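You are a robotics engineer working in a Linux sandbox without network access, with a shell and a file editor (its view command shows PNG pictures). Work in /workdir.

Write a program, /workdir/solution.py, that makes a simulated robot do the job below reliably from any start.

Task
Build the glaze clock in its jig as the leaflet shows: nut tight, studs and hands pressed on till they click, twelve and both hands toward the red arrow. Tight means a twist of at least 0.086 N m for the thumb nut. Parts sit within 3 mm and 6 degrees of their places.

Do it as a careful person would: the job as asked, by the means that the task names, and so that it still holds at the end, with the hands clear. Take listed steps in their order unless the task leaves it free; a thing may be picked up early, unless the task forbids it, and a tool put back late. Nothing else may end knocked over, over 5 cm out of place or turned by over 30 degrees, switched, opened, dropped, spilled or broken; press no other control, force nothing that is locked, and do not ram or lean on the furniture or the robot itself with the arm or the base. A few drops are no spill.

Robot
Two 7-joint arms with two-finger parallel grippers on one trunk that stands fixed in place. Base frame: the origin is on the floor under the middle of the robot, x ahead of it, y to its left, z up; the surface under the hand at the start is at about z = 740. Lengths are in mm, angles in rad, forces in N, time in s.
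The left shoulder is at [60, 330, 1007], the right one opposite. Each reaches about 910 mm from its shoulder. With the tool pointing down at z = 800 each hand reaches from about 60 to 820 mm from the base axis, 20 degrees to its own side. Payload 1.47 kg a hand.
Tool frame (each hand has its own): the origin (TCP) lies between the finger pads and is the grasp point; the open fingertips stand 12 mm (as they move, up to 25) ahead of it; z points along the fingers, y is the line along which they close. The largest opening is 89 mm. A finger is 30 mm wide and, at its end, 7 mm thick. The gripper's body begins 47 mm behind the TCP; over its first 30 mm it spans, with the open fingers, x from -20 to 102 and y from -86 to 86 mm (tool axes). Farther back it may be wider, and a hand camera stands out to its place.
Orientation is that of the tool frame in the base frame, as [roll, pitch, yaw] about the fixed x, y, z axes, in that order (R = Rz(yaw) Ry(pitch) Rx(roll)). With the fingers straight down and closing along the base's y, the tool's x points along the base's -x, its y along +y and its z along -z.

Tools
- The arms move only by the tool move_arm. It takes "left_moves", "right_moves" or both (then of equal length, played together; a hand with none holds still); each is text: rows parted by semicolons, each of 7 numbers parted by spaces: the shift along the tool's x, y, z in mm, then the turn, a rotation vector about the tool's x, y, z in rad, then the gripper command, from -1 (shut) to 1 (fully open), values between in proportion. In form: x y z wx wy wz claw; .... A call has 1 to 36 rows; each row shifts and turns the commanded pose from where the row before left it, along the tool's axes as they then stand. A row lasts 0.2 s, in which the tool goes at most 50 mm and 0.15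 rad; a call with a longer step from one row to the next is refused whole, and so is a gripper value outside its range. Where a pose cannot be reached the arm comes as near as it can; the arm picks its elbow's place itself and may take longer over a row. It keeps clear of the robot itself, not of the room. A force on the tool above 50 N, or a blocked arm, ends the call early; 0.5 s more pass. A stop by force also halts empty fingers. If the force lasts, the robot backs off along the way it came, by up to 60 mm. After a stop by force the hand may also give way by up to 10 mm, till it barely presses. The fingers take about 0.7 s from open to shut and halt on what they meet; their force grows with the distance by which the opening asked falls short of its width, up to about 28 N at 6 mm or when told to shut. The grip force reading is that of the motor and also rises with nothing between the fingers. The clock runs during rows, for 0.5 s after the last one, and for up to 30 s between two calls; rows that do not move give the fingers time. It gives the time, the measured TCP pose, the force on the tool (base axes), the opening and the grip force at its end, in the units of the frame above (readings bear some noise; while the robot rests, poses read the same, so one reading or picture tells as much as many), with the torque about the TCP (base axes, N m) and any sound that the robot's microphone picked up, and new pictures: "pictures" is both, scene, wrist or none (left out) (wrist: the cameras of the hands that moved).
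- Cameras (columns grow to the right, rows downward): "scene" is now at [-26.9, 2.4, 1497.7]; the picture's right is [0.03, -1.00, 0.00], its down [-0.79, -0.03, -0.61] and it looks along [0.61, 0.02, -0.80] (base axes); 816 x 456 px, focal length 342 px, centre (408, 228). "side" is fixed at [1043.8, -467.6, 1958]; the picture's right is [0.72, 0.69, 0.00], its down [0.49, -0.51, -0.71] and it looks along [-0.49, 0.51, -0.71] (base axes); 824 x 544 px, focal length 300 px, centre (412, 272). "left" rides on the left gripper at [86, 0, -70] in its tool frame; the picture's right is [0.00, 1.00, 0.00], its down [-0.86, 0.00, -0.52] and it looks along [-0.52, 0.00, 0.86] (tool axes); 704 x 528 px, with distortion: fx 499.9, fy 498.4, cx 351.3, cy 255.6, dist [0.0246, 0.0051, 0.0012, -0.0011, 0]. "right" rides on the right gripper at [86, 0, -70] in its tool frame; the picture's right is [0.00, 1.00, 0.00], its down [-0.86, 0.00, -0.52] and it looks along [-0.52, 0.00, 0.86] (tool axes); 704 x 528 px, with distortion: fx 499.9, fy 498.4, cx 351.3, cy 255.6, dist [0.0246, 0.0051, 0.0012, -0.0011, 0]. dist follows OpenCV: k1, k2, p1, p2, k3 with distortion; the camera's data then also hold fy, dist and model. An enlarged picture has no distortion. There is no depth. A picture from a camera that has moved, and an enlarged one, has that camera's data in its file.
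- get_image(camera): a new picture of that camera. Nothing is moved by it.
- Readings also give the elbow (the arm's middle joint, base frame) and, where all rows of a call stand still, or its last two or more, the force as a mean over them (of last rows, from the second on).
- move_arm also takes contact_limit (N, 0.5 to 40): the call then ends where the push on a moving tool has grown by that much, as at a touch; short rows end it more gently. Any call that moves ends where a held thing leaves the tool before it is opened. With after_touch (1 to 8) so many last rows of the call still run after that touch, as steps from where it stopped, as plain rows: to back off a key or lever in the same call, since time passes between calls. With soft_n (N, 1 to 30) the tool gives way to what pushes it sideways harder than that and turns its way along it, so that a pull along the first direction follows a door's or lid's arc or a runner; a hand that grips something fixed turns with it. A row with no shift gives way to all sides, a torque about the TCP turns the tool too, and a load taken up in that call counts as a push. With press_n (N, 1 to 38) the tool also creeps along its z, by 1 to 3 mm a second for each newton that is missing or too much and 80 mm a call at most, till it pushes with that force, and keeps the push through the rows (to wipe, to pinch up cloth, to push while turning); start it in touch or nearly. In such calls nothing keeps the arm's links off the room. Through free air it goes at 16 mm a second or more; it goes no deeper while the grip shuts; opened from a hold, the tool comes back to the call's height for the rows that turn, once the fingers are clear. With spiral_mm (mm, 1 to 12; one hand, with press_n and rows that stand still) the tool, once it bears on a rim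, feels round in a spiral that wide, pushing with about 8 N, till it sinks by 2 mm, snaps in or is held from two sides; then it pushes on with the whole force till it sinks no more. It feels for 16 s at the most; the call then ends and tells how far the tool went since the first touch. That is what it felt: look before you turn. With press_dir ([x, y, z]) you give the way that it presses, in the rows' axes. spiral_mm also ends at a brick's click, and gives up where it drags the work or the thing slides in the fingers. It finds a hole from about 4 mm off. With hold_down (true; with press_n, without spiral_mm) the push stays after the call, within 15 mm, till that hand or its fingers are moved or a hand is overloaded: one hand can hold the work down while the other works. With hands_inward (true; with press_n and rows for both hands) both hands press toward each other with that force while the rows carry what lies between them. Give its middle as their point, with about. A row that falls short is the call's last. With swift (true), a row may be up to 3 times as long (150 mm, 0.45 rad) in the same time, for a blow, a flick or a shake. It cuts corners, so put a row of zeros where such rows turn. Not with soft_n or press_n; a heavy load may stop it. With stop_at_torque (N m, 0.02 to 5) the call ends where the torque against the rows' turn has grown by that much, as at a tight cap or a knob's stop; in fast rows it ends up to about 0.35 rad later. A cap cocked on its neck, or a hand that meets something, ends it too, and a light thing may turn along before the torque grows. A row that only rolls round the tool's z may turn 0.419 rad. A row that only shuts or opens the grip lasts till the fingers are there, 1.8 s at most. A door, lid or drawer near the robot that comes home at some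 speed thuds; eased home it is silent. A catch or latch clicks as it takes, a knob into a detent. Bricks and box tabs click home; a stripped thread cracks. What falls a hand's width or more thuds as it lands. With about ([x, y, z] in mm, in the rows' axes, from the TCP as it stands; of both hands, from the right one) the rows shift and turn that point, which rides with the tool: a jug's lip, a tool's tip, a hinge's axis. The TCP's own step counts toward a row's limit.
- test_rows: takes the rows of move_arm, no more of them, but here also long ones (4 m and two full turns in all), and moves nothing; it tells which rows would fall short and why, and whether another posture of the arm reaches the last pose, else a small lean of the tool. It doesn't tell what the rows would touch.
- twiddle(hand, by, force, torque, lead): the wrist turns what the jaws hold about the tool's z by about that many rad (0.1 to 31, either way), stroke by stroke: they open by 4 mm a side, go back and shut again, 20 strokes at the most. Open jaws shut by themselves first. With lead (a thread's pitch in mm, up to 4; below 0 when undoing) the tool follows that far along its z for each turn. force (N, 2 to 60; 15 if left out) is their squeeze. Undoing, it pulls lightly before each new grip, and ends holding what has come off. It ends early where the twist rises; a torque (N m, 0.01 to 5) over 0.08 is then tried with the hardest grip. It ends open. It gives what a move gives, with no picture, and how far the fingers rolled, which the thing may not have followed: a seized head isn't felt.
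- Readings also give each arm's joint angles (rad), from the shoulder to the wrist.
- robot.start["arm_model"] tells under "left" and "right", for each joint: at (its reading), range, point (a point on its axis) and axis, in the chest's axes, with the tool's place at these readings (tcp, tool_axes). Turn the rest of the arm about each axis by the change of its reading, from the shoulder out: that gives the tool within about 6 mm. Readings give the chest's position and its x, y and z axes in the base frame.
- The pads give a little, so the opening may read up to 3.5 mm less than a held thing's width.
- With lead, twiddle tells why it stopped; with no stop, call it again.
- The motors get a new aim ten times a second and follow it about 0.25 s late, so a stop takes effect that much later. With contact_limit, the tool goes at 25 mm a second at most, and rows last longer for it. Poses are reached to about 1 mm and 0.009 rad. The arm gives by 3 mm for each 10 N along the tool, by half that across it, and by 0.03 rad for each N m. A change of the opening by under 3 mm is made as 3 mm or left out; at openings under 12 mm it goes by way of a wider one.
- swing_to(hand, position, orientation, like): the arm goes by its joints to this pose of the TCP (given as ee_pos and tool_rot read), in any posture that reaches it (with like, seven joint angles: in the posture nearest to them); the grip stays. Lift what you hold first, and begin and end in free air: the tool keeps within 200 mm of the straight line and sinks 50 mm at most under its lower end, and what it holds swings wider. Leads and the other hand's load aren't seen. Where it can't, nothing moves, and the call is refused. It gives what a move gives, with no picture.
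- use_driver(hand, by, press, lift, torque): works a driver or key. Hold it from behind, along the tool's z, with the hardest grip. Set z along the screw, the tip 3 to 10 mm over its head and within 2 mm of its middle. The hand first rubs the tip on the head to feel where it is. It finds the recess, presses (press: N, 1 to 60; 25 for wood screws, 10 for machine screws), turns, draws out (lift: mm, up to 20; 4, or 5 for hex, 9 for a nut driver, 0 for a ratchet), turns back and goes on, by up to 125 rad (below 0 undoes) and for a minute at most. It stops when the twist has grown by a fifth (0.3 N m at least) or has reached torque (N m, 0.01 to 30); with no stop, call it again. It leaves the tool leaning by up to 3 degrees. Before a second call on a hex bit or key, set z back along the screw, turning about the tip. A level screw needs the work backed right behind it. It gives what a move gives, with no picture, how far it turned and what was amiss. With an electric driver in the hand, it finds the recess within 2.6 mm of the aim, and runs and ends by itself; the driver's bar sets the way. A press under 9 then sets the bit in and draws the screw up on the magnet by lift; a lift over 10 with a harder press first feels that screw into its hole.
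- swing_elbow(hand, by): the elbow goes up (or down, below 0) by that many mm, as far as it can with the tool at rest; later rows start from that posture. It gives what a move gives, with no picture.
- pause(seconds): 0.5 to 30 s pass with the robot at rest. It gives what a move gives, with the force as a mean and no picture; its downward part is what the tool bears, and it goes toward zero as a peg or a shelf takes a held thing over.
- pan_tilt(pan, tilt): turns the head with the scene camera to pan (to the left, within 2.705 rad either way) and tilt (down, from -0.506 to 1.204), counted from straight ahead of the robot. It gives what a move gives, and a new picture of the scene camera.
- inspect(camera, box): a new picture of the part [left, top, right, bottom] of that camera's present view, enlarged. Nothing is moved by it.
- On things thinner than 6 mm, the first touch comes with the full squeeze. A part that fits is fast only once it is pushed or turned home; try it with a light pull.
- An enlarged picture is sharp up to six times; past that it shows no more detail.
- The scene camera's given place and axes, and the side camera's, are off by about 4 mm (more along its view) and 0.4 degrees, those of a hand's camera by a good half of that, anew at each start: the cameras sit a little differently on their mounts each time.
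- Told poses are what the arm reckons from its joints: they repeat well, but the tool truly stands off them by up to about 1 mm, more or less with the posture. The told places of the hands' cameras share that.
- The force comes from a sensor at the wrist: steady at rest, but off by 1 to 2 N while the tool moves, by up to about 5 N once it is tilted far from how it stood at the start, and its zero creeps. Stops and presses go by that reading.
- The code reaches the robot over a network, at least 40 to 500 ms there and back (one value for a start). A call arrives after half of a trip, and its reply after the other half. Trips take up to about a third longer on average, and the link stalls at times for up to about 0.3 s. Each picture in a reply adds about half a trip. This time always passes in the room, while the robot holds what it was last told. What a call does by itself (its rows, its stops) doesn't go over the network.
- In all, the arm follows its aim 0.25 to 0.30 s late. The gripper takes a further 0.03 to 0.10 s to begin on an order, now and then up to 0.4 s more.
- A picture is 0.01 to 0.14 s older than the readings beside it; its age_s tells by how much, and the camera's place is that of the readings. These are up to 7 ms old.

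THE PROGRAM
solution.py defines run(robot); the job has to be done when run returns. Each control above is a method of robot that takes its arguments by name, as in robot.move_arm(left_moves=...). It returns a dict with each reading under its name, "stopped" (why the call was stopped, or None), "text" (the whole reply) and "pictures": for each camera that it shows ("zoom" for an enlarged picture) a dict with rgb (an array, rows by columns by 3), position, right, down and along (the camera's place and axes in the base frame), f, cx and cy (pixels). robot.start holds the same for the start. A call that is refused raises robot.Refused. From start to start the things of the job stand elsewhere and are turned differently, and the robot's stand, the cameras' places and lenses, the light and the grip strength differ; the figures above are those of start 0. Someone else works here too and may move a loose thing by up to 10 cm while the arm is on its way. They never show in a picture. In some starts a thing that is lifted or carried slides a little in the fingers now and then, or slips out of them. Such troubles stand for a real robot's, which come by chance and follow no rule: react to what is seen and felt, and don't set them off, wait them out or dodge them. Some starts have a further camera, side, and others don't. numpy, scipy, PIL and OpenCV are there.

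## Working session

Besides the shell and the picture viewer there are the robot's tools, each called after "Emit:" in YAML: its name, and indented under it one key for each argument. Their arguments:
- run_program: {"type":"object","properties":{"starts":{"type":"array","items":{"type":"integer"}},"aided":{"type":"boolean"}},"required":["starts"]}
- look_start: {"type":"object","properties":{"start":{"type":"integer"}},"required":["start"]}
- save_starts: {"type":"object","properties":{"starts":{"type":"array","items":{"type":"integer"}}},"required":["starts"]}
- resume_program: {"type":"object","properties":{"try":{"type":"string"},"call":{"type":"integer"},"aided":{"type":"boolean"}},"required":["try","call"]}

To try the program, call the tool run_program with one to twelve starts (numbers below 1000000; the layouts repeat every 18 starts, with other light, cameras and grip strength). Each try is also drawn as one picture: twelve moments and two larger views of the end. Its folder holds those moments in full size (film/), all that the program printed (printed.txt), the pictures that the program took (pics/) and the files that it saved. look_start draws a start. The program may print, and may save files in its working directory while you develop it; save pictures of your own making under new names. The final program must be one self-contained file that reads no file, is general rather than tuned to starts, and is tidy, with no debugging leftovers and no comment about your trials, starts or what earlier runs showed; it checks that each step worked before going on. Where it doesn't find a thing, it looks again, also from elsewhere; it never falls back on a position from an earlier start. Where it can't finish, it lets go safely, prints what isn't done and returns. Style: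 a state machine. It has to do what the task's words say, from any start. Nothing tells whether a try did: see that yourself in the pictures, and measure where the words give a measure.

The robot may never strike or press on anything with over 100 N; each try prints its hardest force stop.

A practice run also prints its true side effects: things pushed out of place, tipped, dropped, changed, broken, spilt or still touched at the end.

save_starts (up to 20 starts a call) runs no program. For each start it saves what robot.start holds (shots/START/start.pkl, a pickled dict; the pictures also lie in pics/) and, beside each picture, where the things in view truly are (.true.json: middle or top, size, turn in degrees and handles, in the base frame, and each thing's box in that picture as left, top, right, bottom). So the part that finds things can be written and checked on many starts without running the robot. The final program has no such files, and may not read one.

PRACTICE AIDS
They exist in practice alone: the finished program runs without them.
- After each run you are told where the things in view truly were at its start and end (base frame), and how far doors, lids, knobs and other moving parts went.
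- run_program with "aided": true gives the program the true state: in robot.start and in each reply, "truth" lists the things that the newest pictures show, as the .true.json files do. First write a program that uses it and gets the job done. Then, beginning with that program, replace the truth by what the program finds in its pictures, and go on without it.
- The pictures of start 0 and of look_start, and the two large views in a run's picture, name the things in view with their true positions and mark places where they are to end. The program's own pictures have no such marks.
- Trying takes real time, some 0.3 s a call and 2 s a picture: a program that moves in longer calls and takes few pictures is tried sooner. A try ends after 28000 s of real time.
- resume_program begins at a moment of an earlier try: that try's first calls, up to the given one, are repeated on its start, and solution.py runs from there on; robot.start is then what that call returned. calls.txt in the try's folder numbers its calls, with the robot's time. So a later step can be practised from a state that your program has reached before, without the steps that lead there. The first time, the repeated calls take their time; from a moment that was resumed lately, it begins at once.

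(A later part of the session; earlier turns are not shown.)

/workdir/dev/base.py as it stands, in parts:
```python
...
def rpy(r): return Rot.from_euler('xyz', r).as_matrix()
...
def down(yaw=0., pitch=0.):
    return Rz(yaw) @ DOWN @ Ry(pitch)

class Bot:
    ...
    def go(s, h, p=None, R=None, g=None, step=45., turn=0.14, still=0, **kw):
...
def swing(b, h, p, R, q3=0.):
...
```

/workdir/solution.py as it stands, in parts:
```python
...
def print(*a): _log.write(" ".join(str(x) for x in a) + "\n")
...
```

```bash
cd /workdir
cat > dev/ds.py <<'E'
import pickle, glob, numpy as np, cv2
def load():
    out={}
    for f in sorted(glob.glob('/workdir/runs/00[45]_start*/data.pkl')):
        out[int(f.split('start')[1].split('/')[0])]=f
    return dict(sorted(out.items()))
def get(n): return pickle.load(open(load()[n],'rb'))
def save(name, im): cv2.imwrite('/workdir/view/'+name, im[...,::-1] if im.ndim==3 else im)
def grid(ims, cols):
    h=max(i.shape[0] for i in ims); w=max(i.shape[1] for i in ims)
    W=np.zeros((h*((len(ims)+cols-1)//cols), w*cols,3),np.uint8)
    for j,i in enumerate(ims):
        if i.ndim==2: i=np.dstack([i]*3)
        W[(j//cols)*h:(j//cols)*h+i.shape[0],(j%cols)*w:(j%cols)*w+i.shape[1]]=i
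    return W
E
cd dev; python3 - <<'E'
from ds import *
ims=[]
for n in (28,31,34):
    d=get(n); z=[x['pic']['rgb'] for x in d['data'] if x['tag']=='scenezoom']
    ims+= [z[3],z[5]]
save('a.png',grid(ims,2))
for n in load():
    d=get(n); p=d['start']['pictures']; print(n,p['scene']['f'],[ (p[h]['f'],p[h].get('fy'),p[h]['cx'],p[h]['cy'],p[h].get('dist'),p[h]['rgb'].shape) for h in('left',)], p['right']['f'], p['scene']['rgb'].shape,'dist' in p['scene'], 'side' in p, p['scene']['position'])
E
```

```text
18 356.6 [(499.9, 498.4, 351.3, 255.6, array([ 0.0246,  0.0051,  0.0012, -0.0011,  0.    ]), (528, 704, 3))] 499.9 (456, 816, 3) False True [ -26.3    2.2 1498.4]
19 304.3 [(499.9, 498.4, 351.3, 255.6, array([ 0.0246,  0.0051,  0.0012, -0.0011,  0.    ]), (528, 704, 3))] 499.9 (456, 816, 3) False True [ -23.7    6.2 1502.4]
20 338.4 [(499.9, 498.4, 351.3, 255.6, array([ 0.0246,  0.0051,  0.0012, -0.0011,  0.    ]), (528, 704, 3))] 499.9 (456, 816, 3) False True [ -33.6    4.7 1489.8]
21 330.1 [(499.9, 498.4, 351.3, 255.6, array([ 0.0246,  0.0051,  0.0012, -0.0011,  0.    ]), (528, 704, 3))] 499.9 (456, 816, 3) False True [ -30.3  -13.5 1494.8]
22 305.9 [(499.9, 498.4, 351.3, 255.6, array([ 0.0246,  0.0051,  0.0012, -0.0011,  0.    ]), (528, 704, 3))] 499.9 (456, 816, 3) False True [ -27.1   13.3 1498.8]
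24 293.7 [(499.9, 498.4, 351.3, 255.6, array([ 0.0246,  0.0051,  0.0012, -0.0011,  0.    ]), (528, 704, 3))] 499.9 (456, 816, 3) False True [ -35.1    5.4 1488.3]
25 284.9 [(499.9, 498.4, 351.3, 255.6, array([ 0.0246,  0.0051,  0.0012, -0.0011,  0.    ]), (528, 704, 3))] 499.9 (456, 816, 3) False True [ -30.     9.5 1494.4]
26 324.4 [(499.9, 498.4, 351.3, 255.6, array([ 0.0246,  0.0051,  0.0012, -0.0011,  0.    ]), (528, 704, 3))] 499.9 (456, 816, 3) False True [-2.5300e+01  4.0000e-01  1.4996e+03]
27 297.1 [(499.9, 498.4, 351.3, 255.6, array([ 0.0246,  0.0051,  0.0012, -0.0011,  0.    ]), (528, 704, 3))] 499.9 (456, 816, 3) False True [ -30.2   13.1 1494.8]
28 376.9 [(499.9, 498.4, 351.3, 255.6, array([ 0.0246,  0.0051,  0.0012, -0.0011,  0.    ]), (528, 704, 3))] 499.9 (456, 816, 3) False True [ -30.3   13.  1494.6]
29 352.6 [(499.9, 498.4, 351.3, 255.6, array([ 0.0246,  0.0051,  0.0012, -0.0011,  0.    ]), (528, 704, 3))] 499.9 (456, 816, 3) False True [ -31.9    4.6 1491.7]
30 356.5 [(499.9, 498.4, 351.3, 255.6, array([ 0.0246,  0.0051,  0.0012, -0.0011,  0.    ]), (528, 704, 3))] 499.9 (456, 816, 3) False True [ -25.4    8.6 1500.1]
31 313.6 [(499.9, 498.4, 351.3, 255.6, array([ 0.0246,  0.0051,  0.0012, -0.0011,  0.    ]), (528, 704, 3))] 499.9 (456, 816, 3) False True [ -27.1    2.8 1497.4]
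32 276.0 [(499.9, 498.4, 351.3, 255.6, array([ 0.0246,  0.0051,  0.0012, -0.0011,  0.    ]), (528, 704, 3))] 499.9 (456, 816, 3) False True [ -26.5    7.2 1498.4]
33 321.0 [(499.9, 498.4, 351.3, 255.6, array([ 0.0246,  0.0051,  0.0012, -0.0011,  0.    ]), (528, 704, 3))] 499.9 (456, 816, 3) False True [-2.5700e+01 -1.2000e+00  1.4992e+03]
34 273.4 [(499.9, 498.4, 351.3, 255.6, array([ 0.0246,  0.0051,  0.0012, -0.0011,  0.    ]), (528, 704, 3))] 499.9 (456, 816, 3) False True [ -30.6  -12.  1494.1]
```

View /workdir/view/a.png

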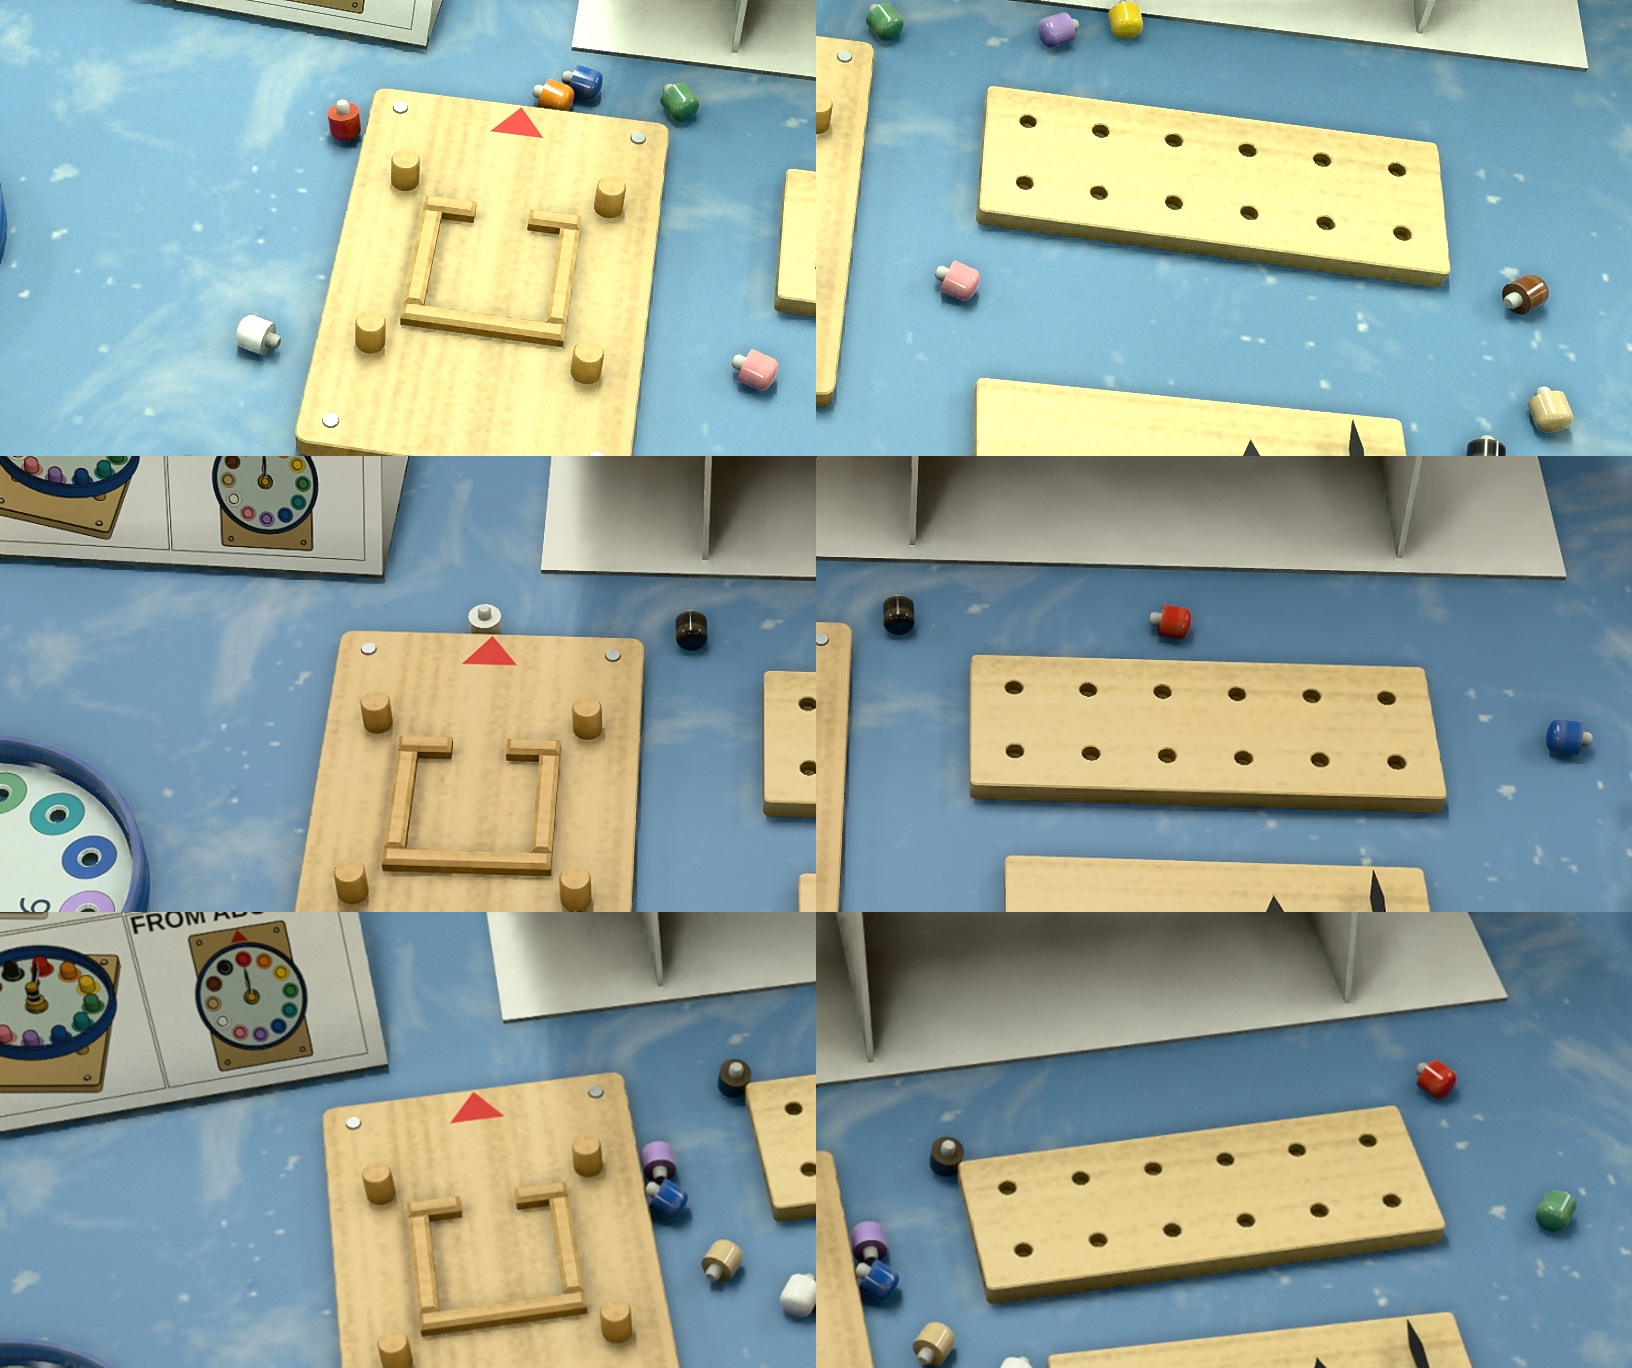

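```bash
cd /workdir/dev; python3 - <<'E'
from ds import *
from base import *
np.set_printoptions(precision=4,suppress=True,linewidth=150)
ims=[]
for n in list(load())[:5]:
    d=get(n)
    for h in('left','right'):
        L=[];M=[]
        for x in d['data']:
            if x['tag'] in(('face','movement','jig') if h=='left' else ('fittings','stud')):
                R=rpy(x['read'][h+'_tool_rot']); p=x['pic']
                L.append(R.T@(p['position']-x['read'][h+'_ee_pos'])); M.append(np.r_[R.T@p['right'],R.T@p['along']])
        print(n,h,np.mean(L,0),np.std(L,0),np.mean(M,0),np.std(M,0).max().round(4))
    for x in d['data']:
        if x['tag'] in('jig','fittings'):
            im=x['pic']['rgb']; ims.append(cv2.resize(np.hstack([im[330:470,60:190],im[330:470,520:650]]),None,fx=1.5,fy=1.5,interpolation=cv2.INTER_CUBIC))
save('a.png',(255*(grid(ims,4)/255.)**.6).astype(np.uint8))
E
```

```text
18 left [ 85.7751  -0.0942 -70.7616] [0.2943 0.1896 0.1196] [-0.0004  1.      0.0006 -0.5169 -0.0008  0.856 ] 0.0008
18 right [ 85.712   -0.0883 -69.9351] [0.2069 0.2784 0.4161] [-0.0001  1.      0.0013 -0.5171 -0.0012  0.8559] 0.0013
19 left [ 85.3188  -0.2441 -70.7236] [0.3226 0.1814 0.3593] [-0.0001  1.      0.0005 -0.5167 -0.0006  0.8561] 0.0013
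19 right [ 85.6542   0.0422 -69.8962] [0.1629 0.3381 0.1754] [-0.0005  1.      0.0008 -0.5163 -0.0009  0.8564] 0.0011
20 left [ 85.487    0.1454 -70.7902] [0.2582 0.093  0.0761] [ 0.0003  1.     -0.0002 -0.5171  0.0004  0.8559] 0.0004
20 right [ 85.5772  -0.0994 -69.8189] [0.2164 0.1789 0.158 ] [ 0.0009  1.      0.0004 -0.5163  0.0001  0.8564] 0.0011
21 left [ 85.7203  -0.0018 -70.924 ] [0.157  0.1615 0.1829] [ 0.0001  1.     -0.0001 -0.5174  0.0001  0.8557] 0.0011
21 right [ 85.7466   0.2721 -69.9902] [0.1372 0.3768 0.249 ] [-0.0002  1.     -0.     -0.5176 -0.0001  0.8556] 0.0012
22 left [ 85.7336  -0.0333 -70.966 ] [0.4072 0.2271 0.3844] [ 0.0012  1.      0.0014 -0.5165 -0.0006  0.8563] 0.0019
22 right [ 85.6532   0.0121 -69.8943] [0.4086 0.38   0.2946] [ 0.002   1.      0.0012 -0.517  -0.      0.856 ] 0.0037
```

View /workdir/view/a.png

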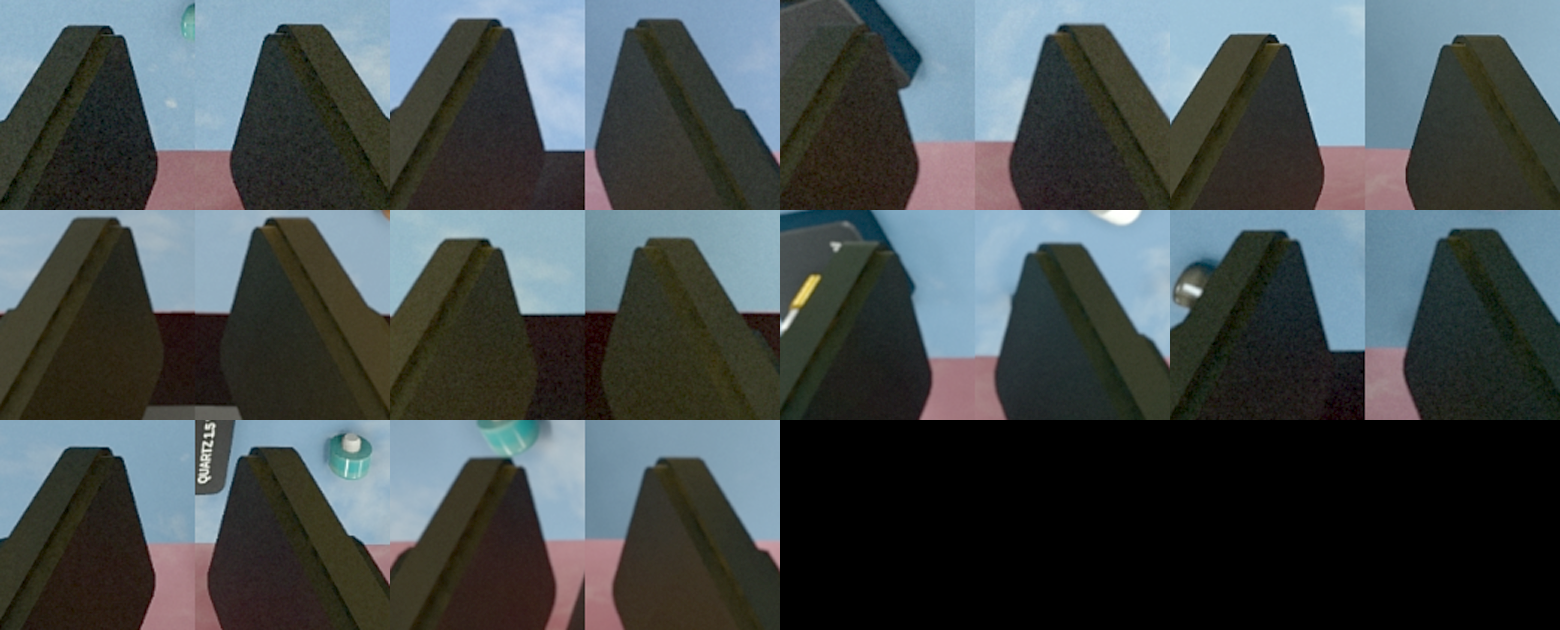

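```bash
cd /workdir; cat > dev/ex4.py <<'E'
def run(robot):
    b = Bot(robot); pi = math.pi; data = []
    def keep(tag, r):
        for k, p in r['pictures'].items():
            data.append(dict(tag=tag, cam=k, pic=p, read={k: v for k, v in b.last.items() if k not in ('pictures', 'truth')}))
    tr = robot.start['truth']; tr = tr['things'] if isinstance(tr, dict) else tr
    F = np.array([t['centre'] for t in tr if t['name'] == 'clock face'][0])
    swing(b, 'left', F+[0,0,110], down(pi))
    for yaw in (0, -1.5, -0.7, 0.7, 1.5, 2.3):
        keep('cal', b.go('left', F+[0,0,110], down(pi+yaw), still=3, pictures='wrist'))
    for dp, pitch in (([0,0,180],0), ([-40,0,150],0.3), ([0,0,60],0)):
        keep('cal', b.go('left', F+dp, down(pi, pitch), still=3, pictures='wrist'))
    P = F+[-130,20,0]; P[2] = 800
    keep('f89', b.go('left', P, down(pi), still=3, pictures='wrist'))
    for w in (50, 30, 16):
        b.go('left', g=w/44.5-1, still=5); keep('f%d' % w, robot.inspect(camera='left', box=[176,264,528,528]))
    b.go('left', g=-1, still=5)
    print('positioning')
    for d in ([10,0,0],[0.5,0,0],[0.5,0,0],[-0.5,0,0],[0,0.3,0],[0,0.3,0],[0,-0.3,0],[0,0,-20],[-30,20,10],[0,0,0],[0,0,0],[20,-20,-10]):
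        b.go('left', b.p['left']+d)
    for k in range(2):
        p = b.p['left'].copy(); p[2] = 755
        r = b.go('left', p, contact_limit=4, step=3 if k else 45); print(r['text'])
        r = robot.pause(seconds=0.5); print(r['left_ee_pos'], r['left_ft_force'])
        b.go('left', b.p['left']+[0,0,10], g=-1 if k else 16/44.5-1, still=2)
    pickle.dump(dict(data=data, start=robot.start, F=F), open('data.pkl', 'wb'))
E
cat > dev/quiet.py <<'E'
_log = open("log.txt", "w", buffering=1)
def print(*a): _log.write(" ".join(str(x) for x in a) + "\n")
E
cat dev/quiet.py dev/base.py dev/ex4.py > solution.py
```

```text
(no output)
```

Emit:
run_program:
  starts: [18,27,33]
  aided: true

```text
start 18: the program ran to its end; ended at 57 s after 36 calls; force stops 1, the hardest at 50 N; side effects: none; picture: runs/006_start18/film.png
truly, at the start (base frame, mm): clock movement middle [555.0, 107.0, 765.0], turned -121.0 degrees; clock face middle [586.0, 340.0, 750.0], turned 55.0 degrees; brass washer middle [530.0, -213.0, 759.0], turned -95.0 degrees; thumb nut middle [526.0, -259.0, 762.0], turned -95.0 degrees; hour stud middle [678.0, 97.0, 748.0], turned -52.0 degrees; hour stud middle [735.0, -367.0, 748.0], turned -39.0 degrees; hour stud middle [738.0, -327.0, 748.0], turned -161.0 degrees; hour stud middle [684.0, -369.0, 748.0], turned -144.0 degrees; hour stud middle [468.0, 98.0, 748.0], turned -19.0 degrees; hour stud middle [570.0, -415.0, 748.0], turned 82.0 degrees; hour stud middle [648.0, -429.0, 748.0], turned -56.0 degrees; hour stud middle [546.0, -136.0, 748.0], turned -74.0 degrees; hour stud middle [493.0, -29.0, 748.0], turned 150.0 degrees; hour stud middle [405.0, -320.0, 748.0], turned 147.0 degrees; hour stud middle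 [771.0, -129.0, 748.0], turned 87.0 degrees; hour stud middle [524.0, -107.0, 748.0], turned 59.0 degrees
truly, at the end (base frame, mm): clock movement middle [555.0, 107.0, 765.0], turned -121.0 degrees; clock face middle [586.0, 340.0, 750.0], turned 55.0 degrees; brass washer middle [530.0, -213.0, 759.0], turned -95.0 degrees; thumb nut middle [526.0, -259.0, 762.0], turned -95.0 degrees; hour stud middle [678.0, 97.0, 748.0], turned -52.0 degrees; hour stud middle [735.0, -367.0, 748.0], turned -39.0 degrees; hour stud middle [738.0, -327.0, 748.0], turned -161.0 degrees; hour stud middle [684.0, -369.0, 748.0], turned -144.0 degrees; hour stud middle [468.0, 98.0, 748.0], turned -19.0 degrees; hour stud middle [570.0, -415.0, 748.0], turned 82.0 degrees; hour stud middle [648.0, -429.0, 748.0], turned -56.0 degrees; hour stud middle [546.0, -136.0, 748.0], turned -74.0 degrees; hour stud middle [493.0, -29.0, 748.0], turned 150.0 degrees; hour stud middle [405.0, -320.0, 748.0], turned 147.0 degrees; hour stud middle [771.0, -129.0, 748.0], turned 87.0 degrees; hour stud middle [524.0, -107.0, 748.0], turned 59.0 degrees

start 27: the program ran to its end; ended at 57 s after 36 calls; force stops 1, the hardest at 50 N; side effects: none; picture: runs/006_start27/film.png
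truly, at the start (base frame, mm): clock movement middle [410.0, 145.0, 765.0], turned 11.0 degrees; clock face middle [512.0, 356.0, 750.0], turned 131.0 degrees; brass washer middle [469.0, -135.0, 759.0], turned -93.0 degrees; thumb nut middle [467.0, -181.0, 762.0], turned -93.0 degrees; hour stud middle [394.0, -3.0, 748.0], turned 177.0 degrees; hour stud middle [696.0, 155.0, 748.0], turned 110.0 degrees; hour stud middle [384.0, -232.0, 748.0], turned 78.0 degrees; hour stud middle [375.0, -134.0, 748.0], turned -49.0 degrees; hour stud middle [591.0, -45.0, 748.0], turned 168.0 degrees; hour stud middle [484.0, -328.0, 748.0], turned -16.0 degrees; hour stud middle [393.0, -54.0, 748.0], turned -60.0 degrees; hour stud middle [397.0, -359.0, 748.0], turned -101.0 degrees; hour stud middle [597.0, -383.0, 748.0], turned 26.0 degrees; hour stud middle [713.0, -197.0, 748.0], turned -56.0 degrees; hour stud middle [665.0, -48.0, 748.0], turned -123.0 degrees; hour stud middle [466.0, -39.0, 748.0], turned 15.0 degrees
truly, at the end (base frame, mm): clock movement middle [410.0, 145.0, 765.0], turned 11.0 degrees; clock face middle [512.0, 356.0, 750.0], turned 131.0 degrees; brass washer middle [469.0, -135.0, 759.0], turned -93.0 degrees; thumb nut middle [467.0, -181.0, 762.0], turned -93.0 degrees; hour stud middle [394.0, -3.0, 748.0], turned 177.0 degrees; hour stud middle [384.0, -232.0, 748.0], turned 78.0 degrees; hour stud middle [375.0, -134.0, 748.0], turned -49.0 degrees; hour stud middle [591.0, -45.0, 748.0], turned 168.0 degrees; hour stud middle [484.0, -328.0, 748.0], turned -16.0 degrees; hour stud middle [393.0, -54.0, 748.0], turned -60.0 degrees; hour stud middle [397.0, -359.0, 748.0], turned -101.0 degrees; hour stud middle [597.0, -383.0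, 748.0], turned 26.0 degrees; hour stud middle [713.0, -197.0, 748.0], turned -56.0 degrees; hour stud middle [665.0, -48.0, 748.0], turned -123.0 degrees; hour stud middle [466.0, -39.0, 748.0], turned 15.0 degrees; hour hand middle [479.0, -227.0, 762.0], turned -93.0 degrees

start 33: the program ran to its end; ended at 64 s after 36 calls; force stops 0; side effects: none; picture: runs/006_start33/film.png
truly, at the start (base frame, mm): clock movement middle [509.0, 153.0, 765.0], turned 96.0 degrees; clock face middle [572.0, 396.0, 750.0], turned -174.0 degrees; brass washer middle [512.0, -114.0, 759.0], turned -85.0 degrees; thumb nut middle [517.0, -160.0, 762.0], turned -85.0 degrees; hour stud middle [756.0, -282.0, 748.0], turned 128.0 degrees; hour stud middle [489.0, 62.0, 748.0], turned -100.0 degrees; hour stud middle [444.0, -79.0, 748.0], turned 9.0 degrees; hour stud middle [533.0, -310.0, 748.0], turned 43.0 degrees; hour stud middle [447.0, -269.0, 748.0], turned -173.0 degrees; hour stud middle [409.0, -184.0, 748.0], turned 131.0 degrees; hour stud middle [642.0, -397.0, 748.0], turned -26.0 degrees; hour stud middle [605.0, -35.0, 748.0], turned -54.0 degrees; hour stud middle [639.0, 142.0, 748.0], turned -133.0 degrees; hour stud middle [652.0, -70.0, 748.0], turned -115.0 degrees; hour stud middle [763.0, -194.0, 748.0], turned -97.0 degrees; hour stud middle [718.0, -79.0, 748.0], turned 151.0 degrees
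truly, at the end (base frame, mm): clock movement middle [509.0, 153.0, 765.0], turned 96.0 degrees; clock face middle [572.0, 396.0, 750.0], turned -174.0 degrees; brass washer middle [512.0, -114.0, 759.0], turned -85.0 degrees; thumb nut middle [517.0, -160.0, 762.0], turned -85.0 degrees; hour stud middle [756.0, -282.0, 748.0], turned 128.0 degrees; hour stud middle [489.0, 62.0, 748.0], turned -100.0 degrees; hour stud middle [444.0, -79.0, 748.0], turned 9.0 degrees; hour stud middle [533.0, -310.0, 748.0], turned 43.0 degrees; hour stud middle [447.0, -269.0, 748.0], turned -173.0 degrees; hour stud middle [409.0, -184.0, 748.0], turned 131.0 degrees; hour stud middle [642.0, -397.0, 748.0], turned -26.0 degrees; hour stud middle [605.0, -35.0, 748.0], turned -54.0 degrees; hour stud middle [639.0, 142.0, 748.0], turned -133.0 degrees; hour stud middle [652.0, -70.0, 748.0], turned -115.0 degrees; hour stud middle [763.0, -194.0, 748.0], turned -97.0 degrees; hour stud middle [718.0, -79.0, 748.0], turned 151.0 degrees
```

```bash
cd /workdir; for s in 18 33; do grep -vE "^(right|chest|head|left_(el|wr|gr|jo|wi|tool|ft|ee)|time|left joints)" runs/006_start$s/log.txt | cut -c1-210 | sed 's/go left//' | tail -n +12; done
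```

```text
 [456. 360. 800.] err [-0.7 -0.4 -0.6] 0.0039 w 50.0 F [0.1, -0.1, 0.0] stop None t 32.3
 [456. 360. 800.] err [-0.7 -0.4 -0.6] 0.0039 w 30.0 F [0.3, -0.1, 0.0] stop None t 34.5
 [456. 360. 800.] err [-0.7 -0.4 -0.6] 0.0039 w 16.0 F [0.2, -0.1, 0.1] stop None t 36.7
 [456. 360. 800.] err [-0.7 -0.4 -0.6] 0.0039 w 0.0 F [0.0, -0.1, 0.0] stop None t 38.8
positioning
 [466. 360. 800.] err [-0.7  0.  -0.7] 0.0034 w 0.0 F [-0.2, -0.1, 0.0] stop None t 39.6
 [466.5 360.  800. ] err [ 0.  -0.1 -0.4] 0.0039 w 0.0 F [-0.1, 0.0, -0.1] stop None t 40.5
 [467. 360. 800.] err [-0.5 -0.1 -0.5] 0.0039 w 0.0 F [0.0, 0.1, -0.2] stop None t 41.3
 [466.5 360.  800. ] err [ 0.  -0.1 -0.4] 0.0039 w 0.0 F [0.1, 0.1, 0.0] stop None t 42.1
 [466.5 360.3 800. ] err [ 0.  -0.4 -0.4] 0.0039 w 0.0 F [0.0, 0.2, 0.0] stop None t 43.0
 [466.5 360.6 800. ] err [-0.1  0.6 -0.4] 0.0039 w 0.0 F [-0.2, 0.1, -0.2] stop None t 43.8
 [466.5 360.3 800. ] err [-0.2 -0.2 -0.7] 0.0039 w 0.0 F [0.0, 0.0, -0.2] stop None t 44.7
 [466.5 360.3 780. ] err [-0.4 -0.3 -0.6] 0.0026 w 0.0 F [-0.1, -0.1, 0.1] stop None t 45.5
 [436.5 380.3 790. ] err [-0.4  0.  -0.5] 0.0045 w 0.0 F [-0.1, -0.2, 0.2] stop None t 46.4
 [436.5 380.3 790. ] err [-0.5  0.2 -0.8] 0.0039 w 0.0 F [-0.1, -0.2, 0.2] stop None t 47.2
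 [436.5 380.3 790. ] err [-0.4  0.2 -0.8] 0.0039 w 0.0 F [0.2, -0.1, 0.2] stop None t 48.0
 [456.5 360.3 780. ] err [-0.3  0.6 -0.9] 0.0034 w 0.0 F [0.1, -0.3, 0.4] stop None t 48.9
 [456.5 360.3 755. ] err [-0.2  0.5  9.9] 0.0034 w 0.0 F [0.2, -0.2, -0.1] stop stopped in row 1 (left hand): the force on the tool passed its limit at 50 N (the readings are from after the stop); the co
stops so far: 1, the hardest at 50 N
stopped in row 1 (left hand): the force on the tool passed its limit at 50 N (the readings are from after the stop); the commanded pose is now the measured one
[456.1, 360.7, 764.7] [0.0, -0.2, -0.1]
 [456.3 360.8 774.9] err [ 0.  -0.2 -0.2] 0.0 w 16.0 F [-0.1, -0.2, -0.1] stop None t 52.7
 [456.3 360.8 755. ] err [ 0.   0.  10.3] 0.0 w 16.0 F [-0.1, -0.2, 0.5] stop stopped in row 5 (left hand): the force on the tool changed by as much as was asked; the commanded pose now lies on the row's
stops so far: 1, the hardest at 50 N
stopped in row 5 (left hand): the force on the tool changed by as much as was asked; the commanded pose now lies on the row's line, as far along as the tool got
[456.2, 360.8, 765.3] [-0.1, -0.3, 0.3]
 [456.3 360.8 775.3] err [0.2 0.  0.1] 0.0 w 0.0 F [0.1, 0.0, -0.2] stop None t 56.7
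 [442. 416. 800.] err [-0.9 -0.5  0.2] 0.0071 w 50.0 F [-0.3, 0.3, -0.1] stop None t 35.1
 [442. 416. 800.] err [-0.8 -0.5  0.2] 0.0071 w 30.0 F [0.1, 0.4, 0.0] stop None t 37.8
 [442. 416. 800.] err [-0.9 -0.5  0.2] 0.0071 w 15.9 F [0.0, 0.3, 0.0] stop None t 40.4
 [442. 416. 800.] err [-0.9 -0.5  0.2] 0.0071 w 0.0 F [-0.2, 0.4, 0.2] stop None t 43.0
positioning
 [452. 416. 800.] err [ 0.3 -0.1  0.1] 0.0071 w 0.0 F [-0.4, 0.4, 0.0] stop None t 44.0
 [452.5 416.  800. ] err [-0.6  0.   0. ] 0.0071 w 0.0 F [-0.3, 0.3, 0.1] stop None t 45.0
 [453. 416. 800.] err [-0.1 -0.3 -0.1] 0.0071 w 0.0 F [-0.4, 0.3, 0.1] stop None t 46.0
 [452.5 416.  800. ] err [-0.9 -0.2  0. ] 0.0071 w 0.0 F [-0.2, 0.2, 0.2] stop None t 47.0
 [452.5 416.3 800. ] err [-0.7 -0.5  0.1] 0.0071 w 0.0 F [-0.4, 0.3, -0.1] stop None t 48.0
 [452.5 416.6 800. ] err [-0.8  0.3  0. ] 0.0071 w 0.0 F [-0.2, 0.2, -0.1] stop None t 49.1
 [452.5 416.3 800. ] err [-0.8 -0.6 -0.2] 0.0071 w 0.0 F [-0.2, 0.2, 0.2] stop None t 50.1
 [452.5 416.3 780. ] err [-0.2 -0.4 -0.5] 0.0064 w 0.0 F [-0.2, 0.3, 0.5] stop None t 51.1
 [422.5 436.3 790. ] err [-0.3 -0.8  0.1] 0.0076 w 0.0 F [-0.1, 0.4, -0.1] stop None t 52.1
 [422.5 436.3 790. ] err [ 0.1 -0.9  0. ] 0.0059 w 0.0 F [-0.1, 0.3, 0.0] stop None t 53.1
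 [422.5 436.3 790. ] err [ 0.1 -0.9  0. ] 0.0059 w 0.0 F [-0.2, 0.5, 0.1] stop None t 54.1
 [442.5 416.3 780. ] err [-0.4 -0.2  0. ] 0.006 w 0.0 F [-0.3, 0.3, 0.3] stop None t 55.1
 [442.5 416.3 755. ] err [ 0.1 -0.4  9.6] 0.0059 w 0.0 F [-0.2, 0.7, 0.4] stop stopped in row 1 (left hand): the force on the tool changed by as much as was asked; the commanded pose now lies on the row'
stopped in row 1 (left hand): the force on the tool changed by as much as was asked; the commanded pose now lies on the row's line, as far along as the tool got
[441.8, 416.0, 764.6] [-0.2, 0.5, 0.2]
 [442.6 415.9 774.6] err [-1.2  0.1 -0.1] 0.002 w 15.9 F [-0.3, 0.7, -0.2] stop None t 59.7
 [442.6 415.9 755. ] err [-0.9  0.1 10.2] 0.0 w 15.9 F [-0.5, 0.4, 0.5] stop stopped in row 5 (left hand): the force on the tool changed by as much as was asked; the commanded pose now lies on the row's 
stopped in row 5 (left hand): the force on the tool changed by as much as was asked; the commanded pose now lies on the row's line, as far along as the tool got
[441.7, 416.1, 765.2] [-0.2, 0.3, 0.4]
 [441.7 416.  775.2] err [ 0.  -0.2 -0.2] 0.002 w 0.0 F [-0.5, 0.6, 0.1] stop None t 64.2
```

```bash
cd /workdir
mkdir -p src; cat > src/00_head.py <<'E'
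"""Builds the glaze clock in its jig, as a state machine.

Lengths are in mm and angles in rad.  A pose is a 4 x 4 matrix in the base frame.
"""
import math
from dataclasses import dataclass, field

import cv2
import numpy as np
from scipy.optimize import linear_sum_assignment
from scipy.spatial.transform import Rotation

E
cat > src/10_geometry.py <<'E'
# --------------------------------------------------------------------------
# Geometry
# --------------------------------------------------------------------------

X, Y, Z = np.eye(3)


def unit(v):
    v = np.asarray(v, float)
    return v / np.maximum(np.linalg.norm(v, axis=-1, keepdims=True), 1e-12)


def wrap(angle):
    return (angle + math.pi) % math.tau - math.pi


def turn(vector):
    """The rotation matrix of a rotation vector."""
    return cv2.Rodrigues(np.asarray(vector, float))[0]


def turn_vector(matrix):
    return Rotation.from_matrix(matrix).as_rotvec()


def turn_onto(a, b):
    """The least rotation that takes direction a to direction b."""
    axis = np.cross(a, b)
    return turn(unit(axis) * math.atan2(np.linalg.norm(axis), np.dot(a, b)))


def angle_between(a, b):
    return math.acos(np.clip(unit(a) @ unit(b), -1, 1))


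def heading(v):
    return math.atan2(v[1], v[0])


def toward(angle):
    return np.array([math.cos(angle), math.sin(angle), 0.0])


def pose(position=(0, 0, 0), rotation=np.eye(3)):
    matrix = np.eye(4)
    matrix[:3, :3], matrix[:3, 3] = rotation, position
    return matrix


def flat_pose(position, yaw):
    return pose(position, turn(yaw * Z))


def inverse(frame):
    return pose(-frame[:3, :3].T @ frame[:3, 3], frame[:3, :3].T)


def apply(frame, points):
    return np.asarray(points, float) @ frame[:3, :3].T + frame[:3, 3]


def place(frame):
    return frame[:3, 3].copy()


def yaw_of(frame):
    return heading(frame[:3, 0])


def shifted(frame, by):
    return pose(frame[:3, 3] + by, frame[:3, :3])


def flat_distance(a, b):
    return math.hypot(a[0] - b[0], a[1] - b[1])


def pointing_down(yaw, pitch=0.0):
    """Tool axes with the camera's side toward yaw; a pitch swings the fingers to that side."""
    return turn(yaw * Z) @ np.diag([1.0, -1.0, -1.0]) @ turn(pitch * Y)


E
cat > src/20_views.py <<'E'
# --------------------------------------------------------------------------
# Pictures, and fitting outlines to them
# --------------------------------------------------------------------------

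def told_camera(picture):
    axes = np.array([picture["right"], picture["down"], picture["along"]], float).T
    return pose(picture["position"], Rotation.from_matrix(axes).as_matrix())


class View:
    """A picture with its camera, and with the tool's pose where a hand took it."""

    def __init__(self, picture, camera=None, tool=None):
        self.rgb = np.ascontiguousarray(picture["rgb"], np.uint8)
        self.smooth = cv2.GaussianBlur(self.rgb.astype(np.float32), (0, 0), 1.0)
        self.camera = told_camera(picture) if camera is None else camera
        self.tool = tool
        self.focal = np.array([picture["f"], picture.get("fy", picture["f"])], float)
        self.centre = np.array([picture["cx"], picture["cy"]], float)
        self.lens = np.array(picture.get("dist", np.zeros(5)), float)
        self.size = np.array(self.rgb.shape[1::-1])

    def project(self, points):
        local = apply(inverse(self.camera), points)
        plane = local[..., :2] / np.maximum(local[..., 2:], 1.0)
        return self._bend(plane) * self.focal + self.centre

    def _bend(self, plane):
        if not self.lens.any():
            return plane
        k1, k2, p1, p2, k3 = self.lens
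        x, y = plane[..., 0], plane[..., 1]
        r2 = x * x + y * y
        gain = 1 + r2 * (k1 + r2 * (k2 + r2 * k3))
        return np.stack([x * gain + 2 * p1 * x * y + p2 * (r2 + 2 * x * x),
                         y * gain + p1 * (r2 + 2 * y * y) + 2 * p2 * x * y], -1)

    def ray(self, pixels):
        bent = (np.asarray(pixels, float) - self.centre) / self.focal
        plane = bent
        for _ in range(4):
            plane = plane + bent - self._bend(plane)
        return np.concatenate([plane, np.ones_like(plane[..., :1])], -1) @ self.camera[:3, :3].T

    def at_height(self, pixels, z):
        rays, eye = self.ray(pixels), self.camera[:3, 3]
        return eye + rays * ((z - eye[2]) / rays[..., 2:])

    def scale(self, point):
        """Pixels to a millimetre at that point."""
        return self.focal[0] / max(apply(inverse(self.camera), point)[2], 1.0)

    def inside(self, pixels, margin=2):
        return np.all((pixels > margin) & (pixels < self.size - margin), axis=-1)

    def sample(self, pixels, image=None):
        """Interpolates the smoothed picture, or another of its size, at these pixels."""
        image = self.smooth if image is None else image
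        flat = (pixels.reshape(-1, 2) - PIXEL_MIDDLE).astype(np.float32)
        count = len(flat)
        grid = np.concatenate([flat, np.zeros((1024 - count % 1024, 2), np.float32)])
        values = cv2.remap(image, grid.reshape(-1, 1024, 2), None, cv2.INTER_LINEAR,
                           borderMode=cv2.BORDER_REPLICATE)
        return values.reshape(len(grid), -1)[:count].reshape(pixels.shape[:-1] + image.shape[2:])


PIXEL_MIDDLE = 0.5


def line(start, end, count):
    """An outline is a pair of arrays: its points, and its direction at each."""
    start, end = np.array(start, float), np.array(end, float)
    return np.linspace(start, end, count), np.tile(unit(end - start), (count, 1))


def circle(centre, radius, count=32, first=0.0, last=math.tau):
    angle = first + (np.arange(count) + 0.5) * (last - first) / count
    cos, sin, zero = np.cos(angle), np.sin(angle), np.zeros(count)
    return np.asarray(centre, float) + radius * np.c_[cos, sin, zero], np.c_[-sin, cos, zero]


def box_edges(x0, x1, y0, y1, z, corner, count=14):
    return joined([line((x0 + corner, y0, z), (x1 - corner, y0, z), count),
                   line((x1, y0 + corner, z), (x1, y1 - corner, z), count),
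                   line((x1 - corner, y1, z), (x0 + corner, y1, z), count),
                   line((x0, y1 - corner, z), (x0, y0 + corner, z), count)])


def joined(outlines):
    return tuple(np.concatenate(part) for part in zip(*outlines))


def outline_pixels(view, frame, outline):
    """Where an outline falls in the picture, and the unit normals to it there."""
    points, directions = outline
    pixels = view.project(apply(frame, points))
    along = unit(view.project(apply(frame, points + 0.05 * directions)) - pixels)
    return pixels, np.c_[along[:, 1], -along[:, 0]]


def find_edges(view, pixels, normals, reach):
    """Offsets along the normals to the nearest strong change of colour, and its strength."""
    step = 0.5
    offsets = np.arange(-reach - 1.5, reach + 1.6, step)
    profile = view.sample(pixels[:, None] + offsets[None, :, None] * normals[:, None])
    change = np.linalg.norm(profile[:, 4:] - profile[:, :-4], axis=2)
    offsets = offsets[2:-2]
    peak = (change[:, 1:-1] >= change[:, :-2]) & (change[:, 1:-1] > change[:, 2:])
    merit = np.sqrt(change[:, 1:-1]) * peak * np.exp(-0.5 * (offsets[1:-1] / reach) ** 2)
    best, rows = merit.argmax(1) + 1, np.arange(len(pixels))
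    before, top, after = change[rows, best - 1], change[rows, best], change[rows, best + 1]
    fine = 0.5 * (before - after) / np.minimum(before - 2 * top + after, -1e-6)
    return offsets[best] + step * np.clip(fine, -1, 1), top * (merit.max(1) > 0)


@dataclass
class Fit:
    frame: np.ndarray
    share: float          # the part of the outline in view that lies on edges
    seen: int             # the number of outline points in view


def nudged(frame, change):
    return frame @ pose(change[:3], turn(change[3:]))


def fit_outline(view, frame, outline, spread, reaches, hidden=None, tolerance=0.25):
    """Moves a frame till its outline lies on the picture's edges.

    outline(frame) gives the outline in the frame's own axes, spread the doubt about its three
    shifts and three turns (0 fixes one), reaches how far to search in each round (mm), and
    hidden(points) which points cannot be seen.
    """
    spread = np.array(spread, float)
    free = np.flatnonzero(spread > 0)
    total = np.zeros(6)
    first = frame
    share, seen = 0.0, 0
    for reach in reaches:
        points, directions = outline(frame)
        pixels, normals = outline_pixels(view, frame, (points, directions))
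        keep = view.inside(pixels, 4)
        if hidden is not None:
            keep &= ~hidden(apply(frame, points))
        seen = int(keep.sum())
        if seen < 8:
            return Fit(frame, 0.0, seen)
        points, pixels, normals = points[keep], pixels[keep], normals[keep]
        scale = view.scale(apply(frame, points.mean(0)))
        offsets, strength = find_edges(view, pixels, normals, max(reach * scale, 1.5))
        trust = np.clip((strength - 3) / 10, 0, 1)
        slopes = np.stack([np.sum(normals * (view.project(apply(
            nudged(first, total + 1e-4 * np.eye(6)[i]), points)) - pixels), 1) / 1e-4
            for i in free], 1)
        noise = max(0.25 * reach * scale, 0.5)
        change = np.zeros(len(free))
        for width in (4.0, 2.5, 1.5, 1.0, 1.0):
            miss = (offsets - slopes @ change) / (width * noise)
            weight = trust / (1 + miss ** 2) ** 2 / noise ** 2 * min(1.0, 40 / seen)
            prior = 1 / spread[free] ** 2
            change = np.linalg.solve(slopes.T @ (slopes * weight[:, None]) + np.diag(prior),
                                     slopes.T @ (weight * offsets) - prior * total[free])
        total[free] += change
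        frame = nudged(first, total)
        close = np.abs(offsets - slopes @ change) < max(tolerance * scale, 1.0)
        share = float(np.mean(close & (trust > 0.3)))
    return Fit(frame, share, seen)


E
cat > build.sh <<'E'
#!/bin/bash
cd /workdir; cat src/[0-9]*.py > dev/lib.py
E
chmod +x build.sh; ./build.sh; cd dev; cat > cal.py <<'E'
from lib import *
from ds import *
from scipy.optimize import least_squares
np.set_printoptions(precision=3,suppress=True,linewidth=150)
s_,c_=0.5172,math.sqrt(1-0.5172**2)
M0=pose([85.65,0,-70.8],np.array([[0,1,0],[-c_,0,-s_],[-s_,0,c_]]).T)
def rings(Rr=60,r=12):
    return joined([circle(Rr*toward(-h*math.pi/6),r,24) for h in range(12) if h!=8])
def calib(n,yaw):
    d=pickle.load(open(f'/workdir/runs/006_start{n}/data.pkl','rb'))
    V=[View(x['pic']) for x in d['data'] if x['tag']=='cal']
    obs=[]
    F=flat_pose([d['F'][0],d['F'][1],746],math.radians(yaw+90))
    for v in V:
        f=fit_outline(v,F,lambda fr:rings(),[5,5,5,.02,.02,.05],[5,3,2,1,.6])
        px,nn=outline_pixels(v,f.frame,rings()); o,s=find_edges(v,px,nn,3)
        ok=v.inside(px,5)&(s>25)&(abs(o)<2)
        obs.append((ok,px+o[:,None]*nn,nn,told_camera({'position':v.camera[:3,3],'right':v.camera[:3,0],'down':v.camera[:3,1],'along':v.camera[:3,2]})))
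    def res(x):
        out=[]
        for v,(ok,px,nn,C) in zip(V,obs):
            v.camera=nudged(C,x[:6]); fr=nudged(F,x[6:12])
            out.append(np.sum((v.project(apply(fr,rings(x[12],x[13])[0]))-px)*nn,1)[ok])
        return np.concatenate(out+[[ (x[8]-0)*0.0]])
    r=least_squares(res,np.r_[np.zeros(12),60,12],loss='soft_l1',f_scale=.5,x_scale=[1,1,1,.01,.01,.01]*2+[1,1])
    M=nudged(M0,r.x[:6])
    print(n,'mount',place(M),np.degrees(r.x[3:6]),'face',place(nudged(F,r.x[6:12])),np.degrees(r.x[9:12]),r.x[12:],'rms',np.sqrt(np.mean(r.fun**2)))
    return d,M
if __name__=='__main__':
    for n,yaw in((18,55),(27,131),(33,-174)): calib(n,yaw)
E
python3 cal.py
```

```text
18 mount [ 85.342  -2.053 -68.692] [-0.008  0.448 -0.235] face [586.428 340.23  746.399] [ 0.044 -0.01   0.052] [61.021 12.589] rms 0.5060102737429656
27 mount [ 85.626   0.546 -70.833] [ 0.089 -1.053  1.204] face [511.021 355.479 747.112] [ 0.159  0.051 -1.589] [60.774 12.466] rms 0.5398894334314965
33 mount [ 85.726   0.244 -71.074] [-0.028 -0.397  0.889] face [572.577 395.726 747.513] [ 0.027 -0.048 -1.042] [60.836 12.53 ] rms 0.5038625429155985
```

```bash
cd /workdir/dev; cat > fing.py <<'E'
from lib import *
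from ds import *
from cal import M0
from scipy.optimize import least_squares
np.set_printoptions(precision=3,suppress=True,linewidth=150)
def fingers(g):
    zp,xp,xf,t,tap,z4=g
    L=[]
    for s in(-1,1):
        y=44.5
        L+=[line((-10,s*y,zp),(11,s*y,zp),14),line((-xp,s*y,zp-5),(-xp,s*y,zp-19),12),line((xf,s*(y+t),7),(xf,s*(y+t+tap),-3),12),line((13.5,s*(y+3.5),z4),(13.5,s*(y+6),z4),5)]
    return joined(L)
def coarse(v,out):
    px,nn=outline_pixels(v,np.eye(4),out)
    best=None
    dark=v.smooth.max(2)
    sh=np.stack(np.meshgrid(np.arange(-24,25,1.),np.arange(-24,25,1.)),-1).reshape(-1,2)
    tot=[]
    for part in (slice(0,len(px)//2),slice(len(px)//2,None)):
        a=v.sample(px[None,part]+sh[:,None]+2*nn[None,part],dark); b=v.sample(px[None,part]+sh[:,None]-2*nn[None,part],dark)
        sc=np.minimum(np.abs(np.log((a+10)/(b+10))),1).mean(1); tot.append(sh[sc.argmax()])
    return px,nn,tot
if __name__=='__main__':
    obs=[]; g0=np.array([11,15,15,7.5,0,11.7]); ims=[]
    for n in load():
        d=get(n)
        for x in d['data']:
            if x['tag'] in('face','fittings'):
                v=View(x['pic'],M0); px,nn,t=coarse(v,fingers(g0)); h=len(px)//2
                px[:h]+=t[0]; px[h:]+=t[1]
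                o,s=find_edges(v,px,nn,7)
                obs.append((n,x['cam'],v,px+o[:,None]*nn,nn,s>25))
    def res(x):
        out=[]; P=fingers(x[:6])[0]
        for i,(n,c,v,px,nn,ok) in enumerate(obs):
            e=x[6+6*i:12+6*i]; v.camera=nudged(M0,e)
            out+=[np.sum((v.project(P)-px)*nn,1)[ok]/.4, e/[1.3,1.3,1.3,.004,.004,.004]]
        return np.concatenate(out)
    x=np.r_[g0,np.zeros(6*len(obs))]
    for it in range(2):
        r=least_squares(res,x,loss='soft_l1',f_scale=2,x_scale=[1]*6+[1,1,1,.01,.01,.01]*len(obs),max_nfev=25); x=r.x
        res(x)
        for i,(n,c,v,px,nn,ok) in enumerate(obs):
            px,nn=outline_pixels(v,np.eye(4),fingers(x[:6])); o,s=find_edges(v,px,nn,2)
            obs[i]=(n,c,v,px+o[:,None]*nn,nn,s>25)
    print('geom',x[:6],'rms',np.sqrt(np.mean(r.fun**2))*.4)
    E=x[6:].reshape(-1,6); print('std',E.std(0)*[1,1,1,57,57,57],'mean',E.mean(0)*[1,1,1,57,57,57])
    for c in('left','right'): print(c,np.mean([place(o[2].camera) for o in obs if o[1]==c],0))
    R=[]
    for (n,c,v,px,nn,ok),e in zip(obs,E):
        if n in(18,27,33) and c=='left': print(n,place(v.camera),np.degrees(e[3:]))
        q=np.sum((v.project(fingers(x[:6])[0])-px)*nn,1); q[~ok]=np.nan; R.append(q)
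    print(np.nanmedian(R,0).round(1))
    for n,c,v,px,nn,ok in obs[:2]:
        im=cv2.resize(v.rgb,None,fx=2,fy=2)
        for p in v.project(fingers(x[:6])[0]): cv2.circle(im,(int(p[0]*2),int(p[1]*2)),1,(255,0,0),-1)
        ims.append(im[660:])
    save('a.png',grid(ims,1))
E
time python3 fing.py
```

```text
geom [10.327 15.105 16.063  6.463  0.009 11.355] rms 0.19434564737484086
std [1.268 1.355 2.745 0.099 0.137 0.113] mean [ 0.157  0.454  0.511  0.054 -0.009 -0.02 ]
left [ 84.79   -0.209 -71.074]
right [ 85.204   0.524 -70.121]
18 [ 84.539  -1.203 -69.577] [0.114 0.19  0.054]
27 [ 85.541  -2.246 -71.104] [ 0.112 -0.131  0.014]
33 [ 85.6    -1.141 -71.437] [-0.07   0.095 -0.018]
[-0.1 -0.  -0.  -0.  -0.  -0.  -0.  -0.   0.  -0.   0.   0.   0.   0.1  0.   0.  -0.   0.   0.   0.   0.   0.  -0.  -0.   0.  -0.  -0.1 -0.  -0.
  0.  -0.  -0.  -0.  -0.   0.  -0.  -0.  -0.  -0.   0.   0.  -0.   0.   0.1  0.   0.   0.   0.   0.  -0.  -0.  -0.  -0.  -0.  -0.  -0.  -0.   0.
  0.   0.1  0.  -0.  -0.   0.   0.  -0.   0.   0.   0.   0.   0.  -0.   0.   0.  -0.  -0.   0.   0.   0.   0.  -0.   0.  -0.  -0.  -0.  -0. ]
real	0m16.848s
user	0m23.039s
sys	0m0.368s
```

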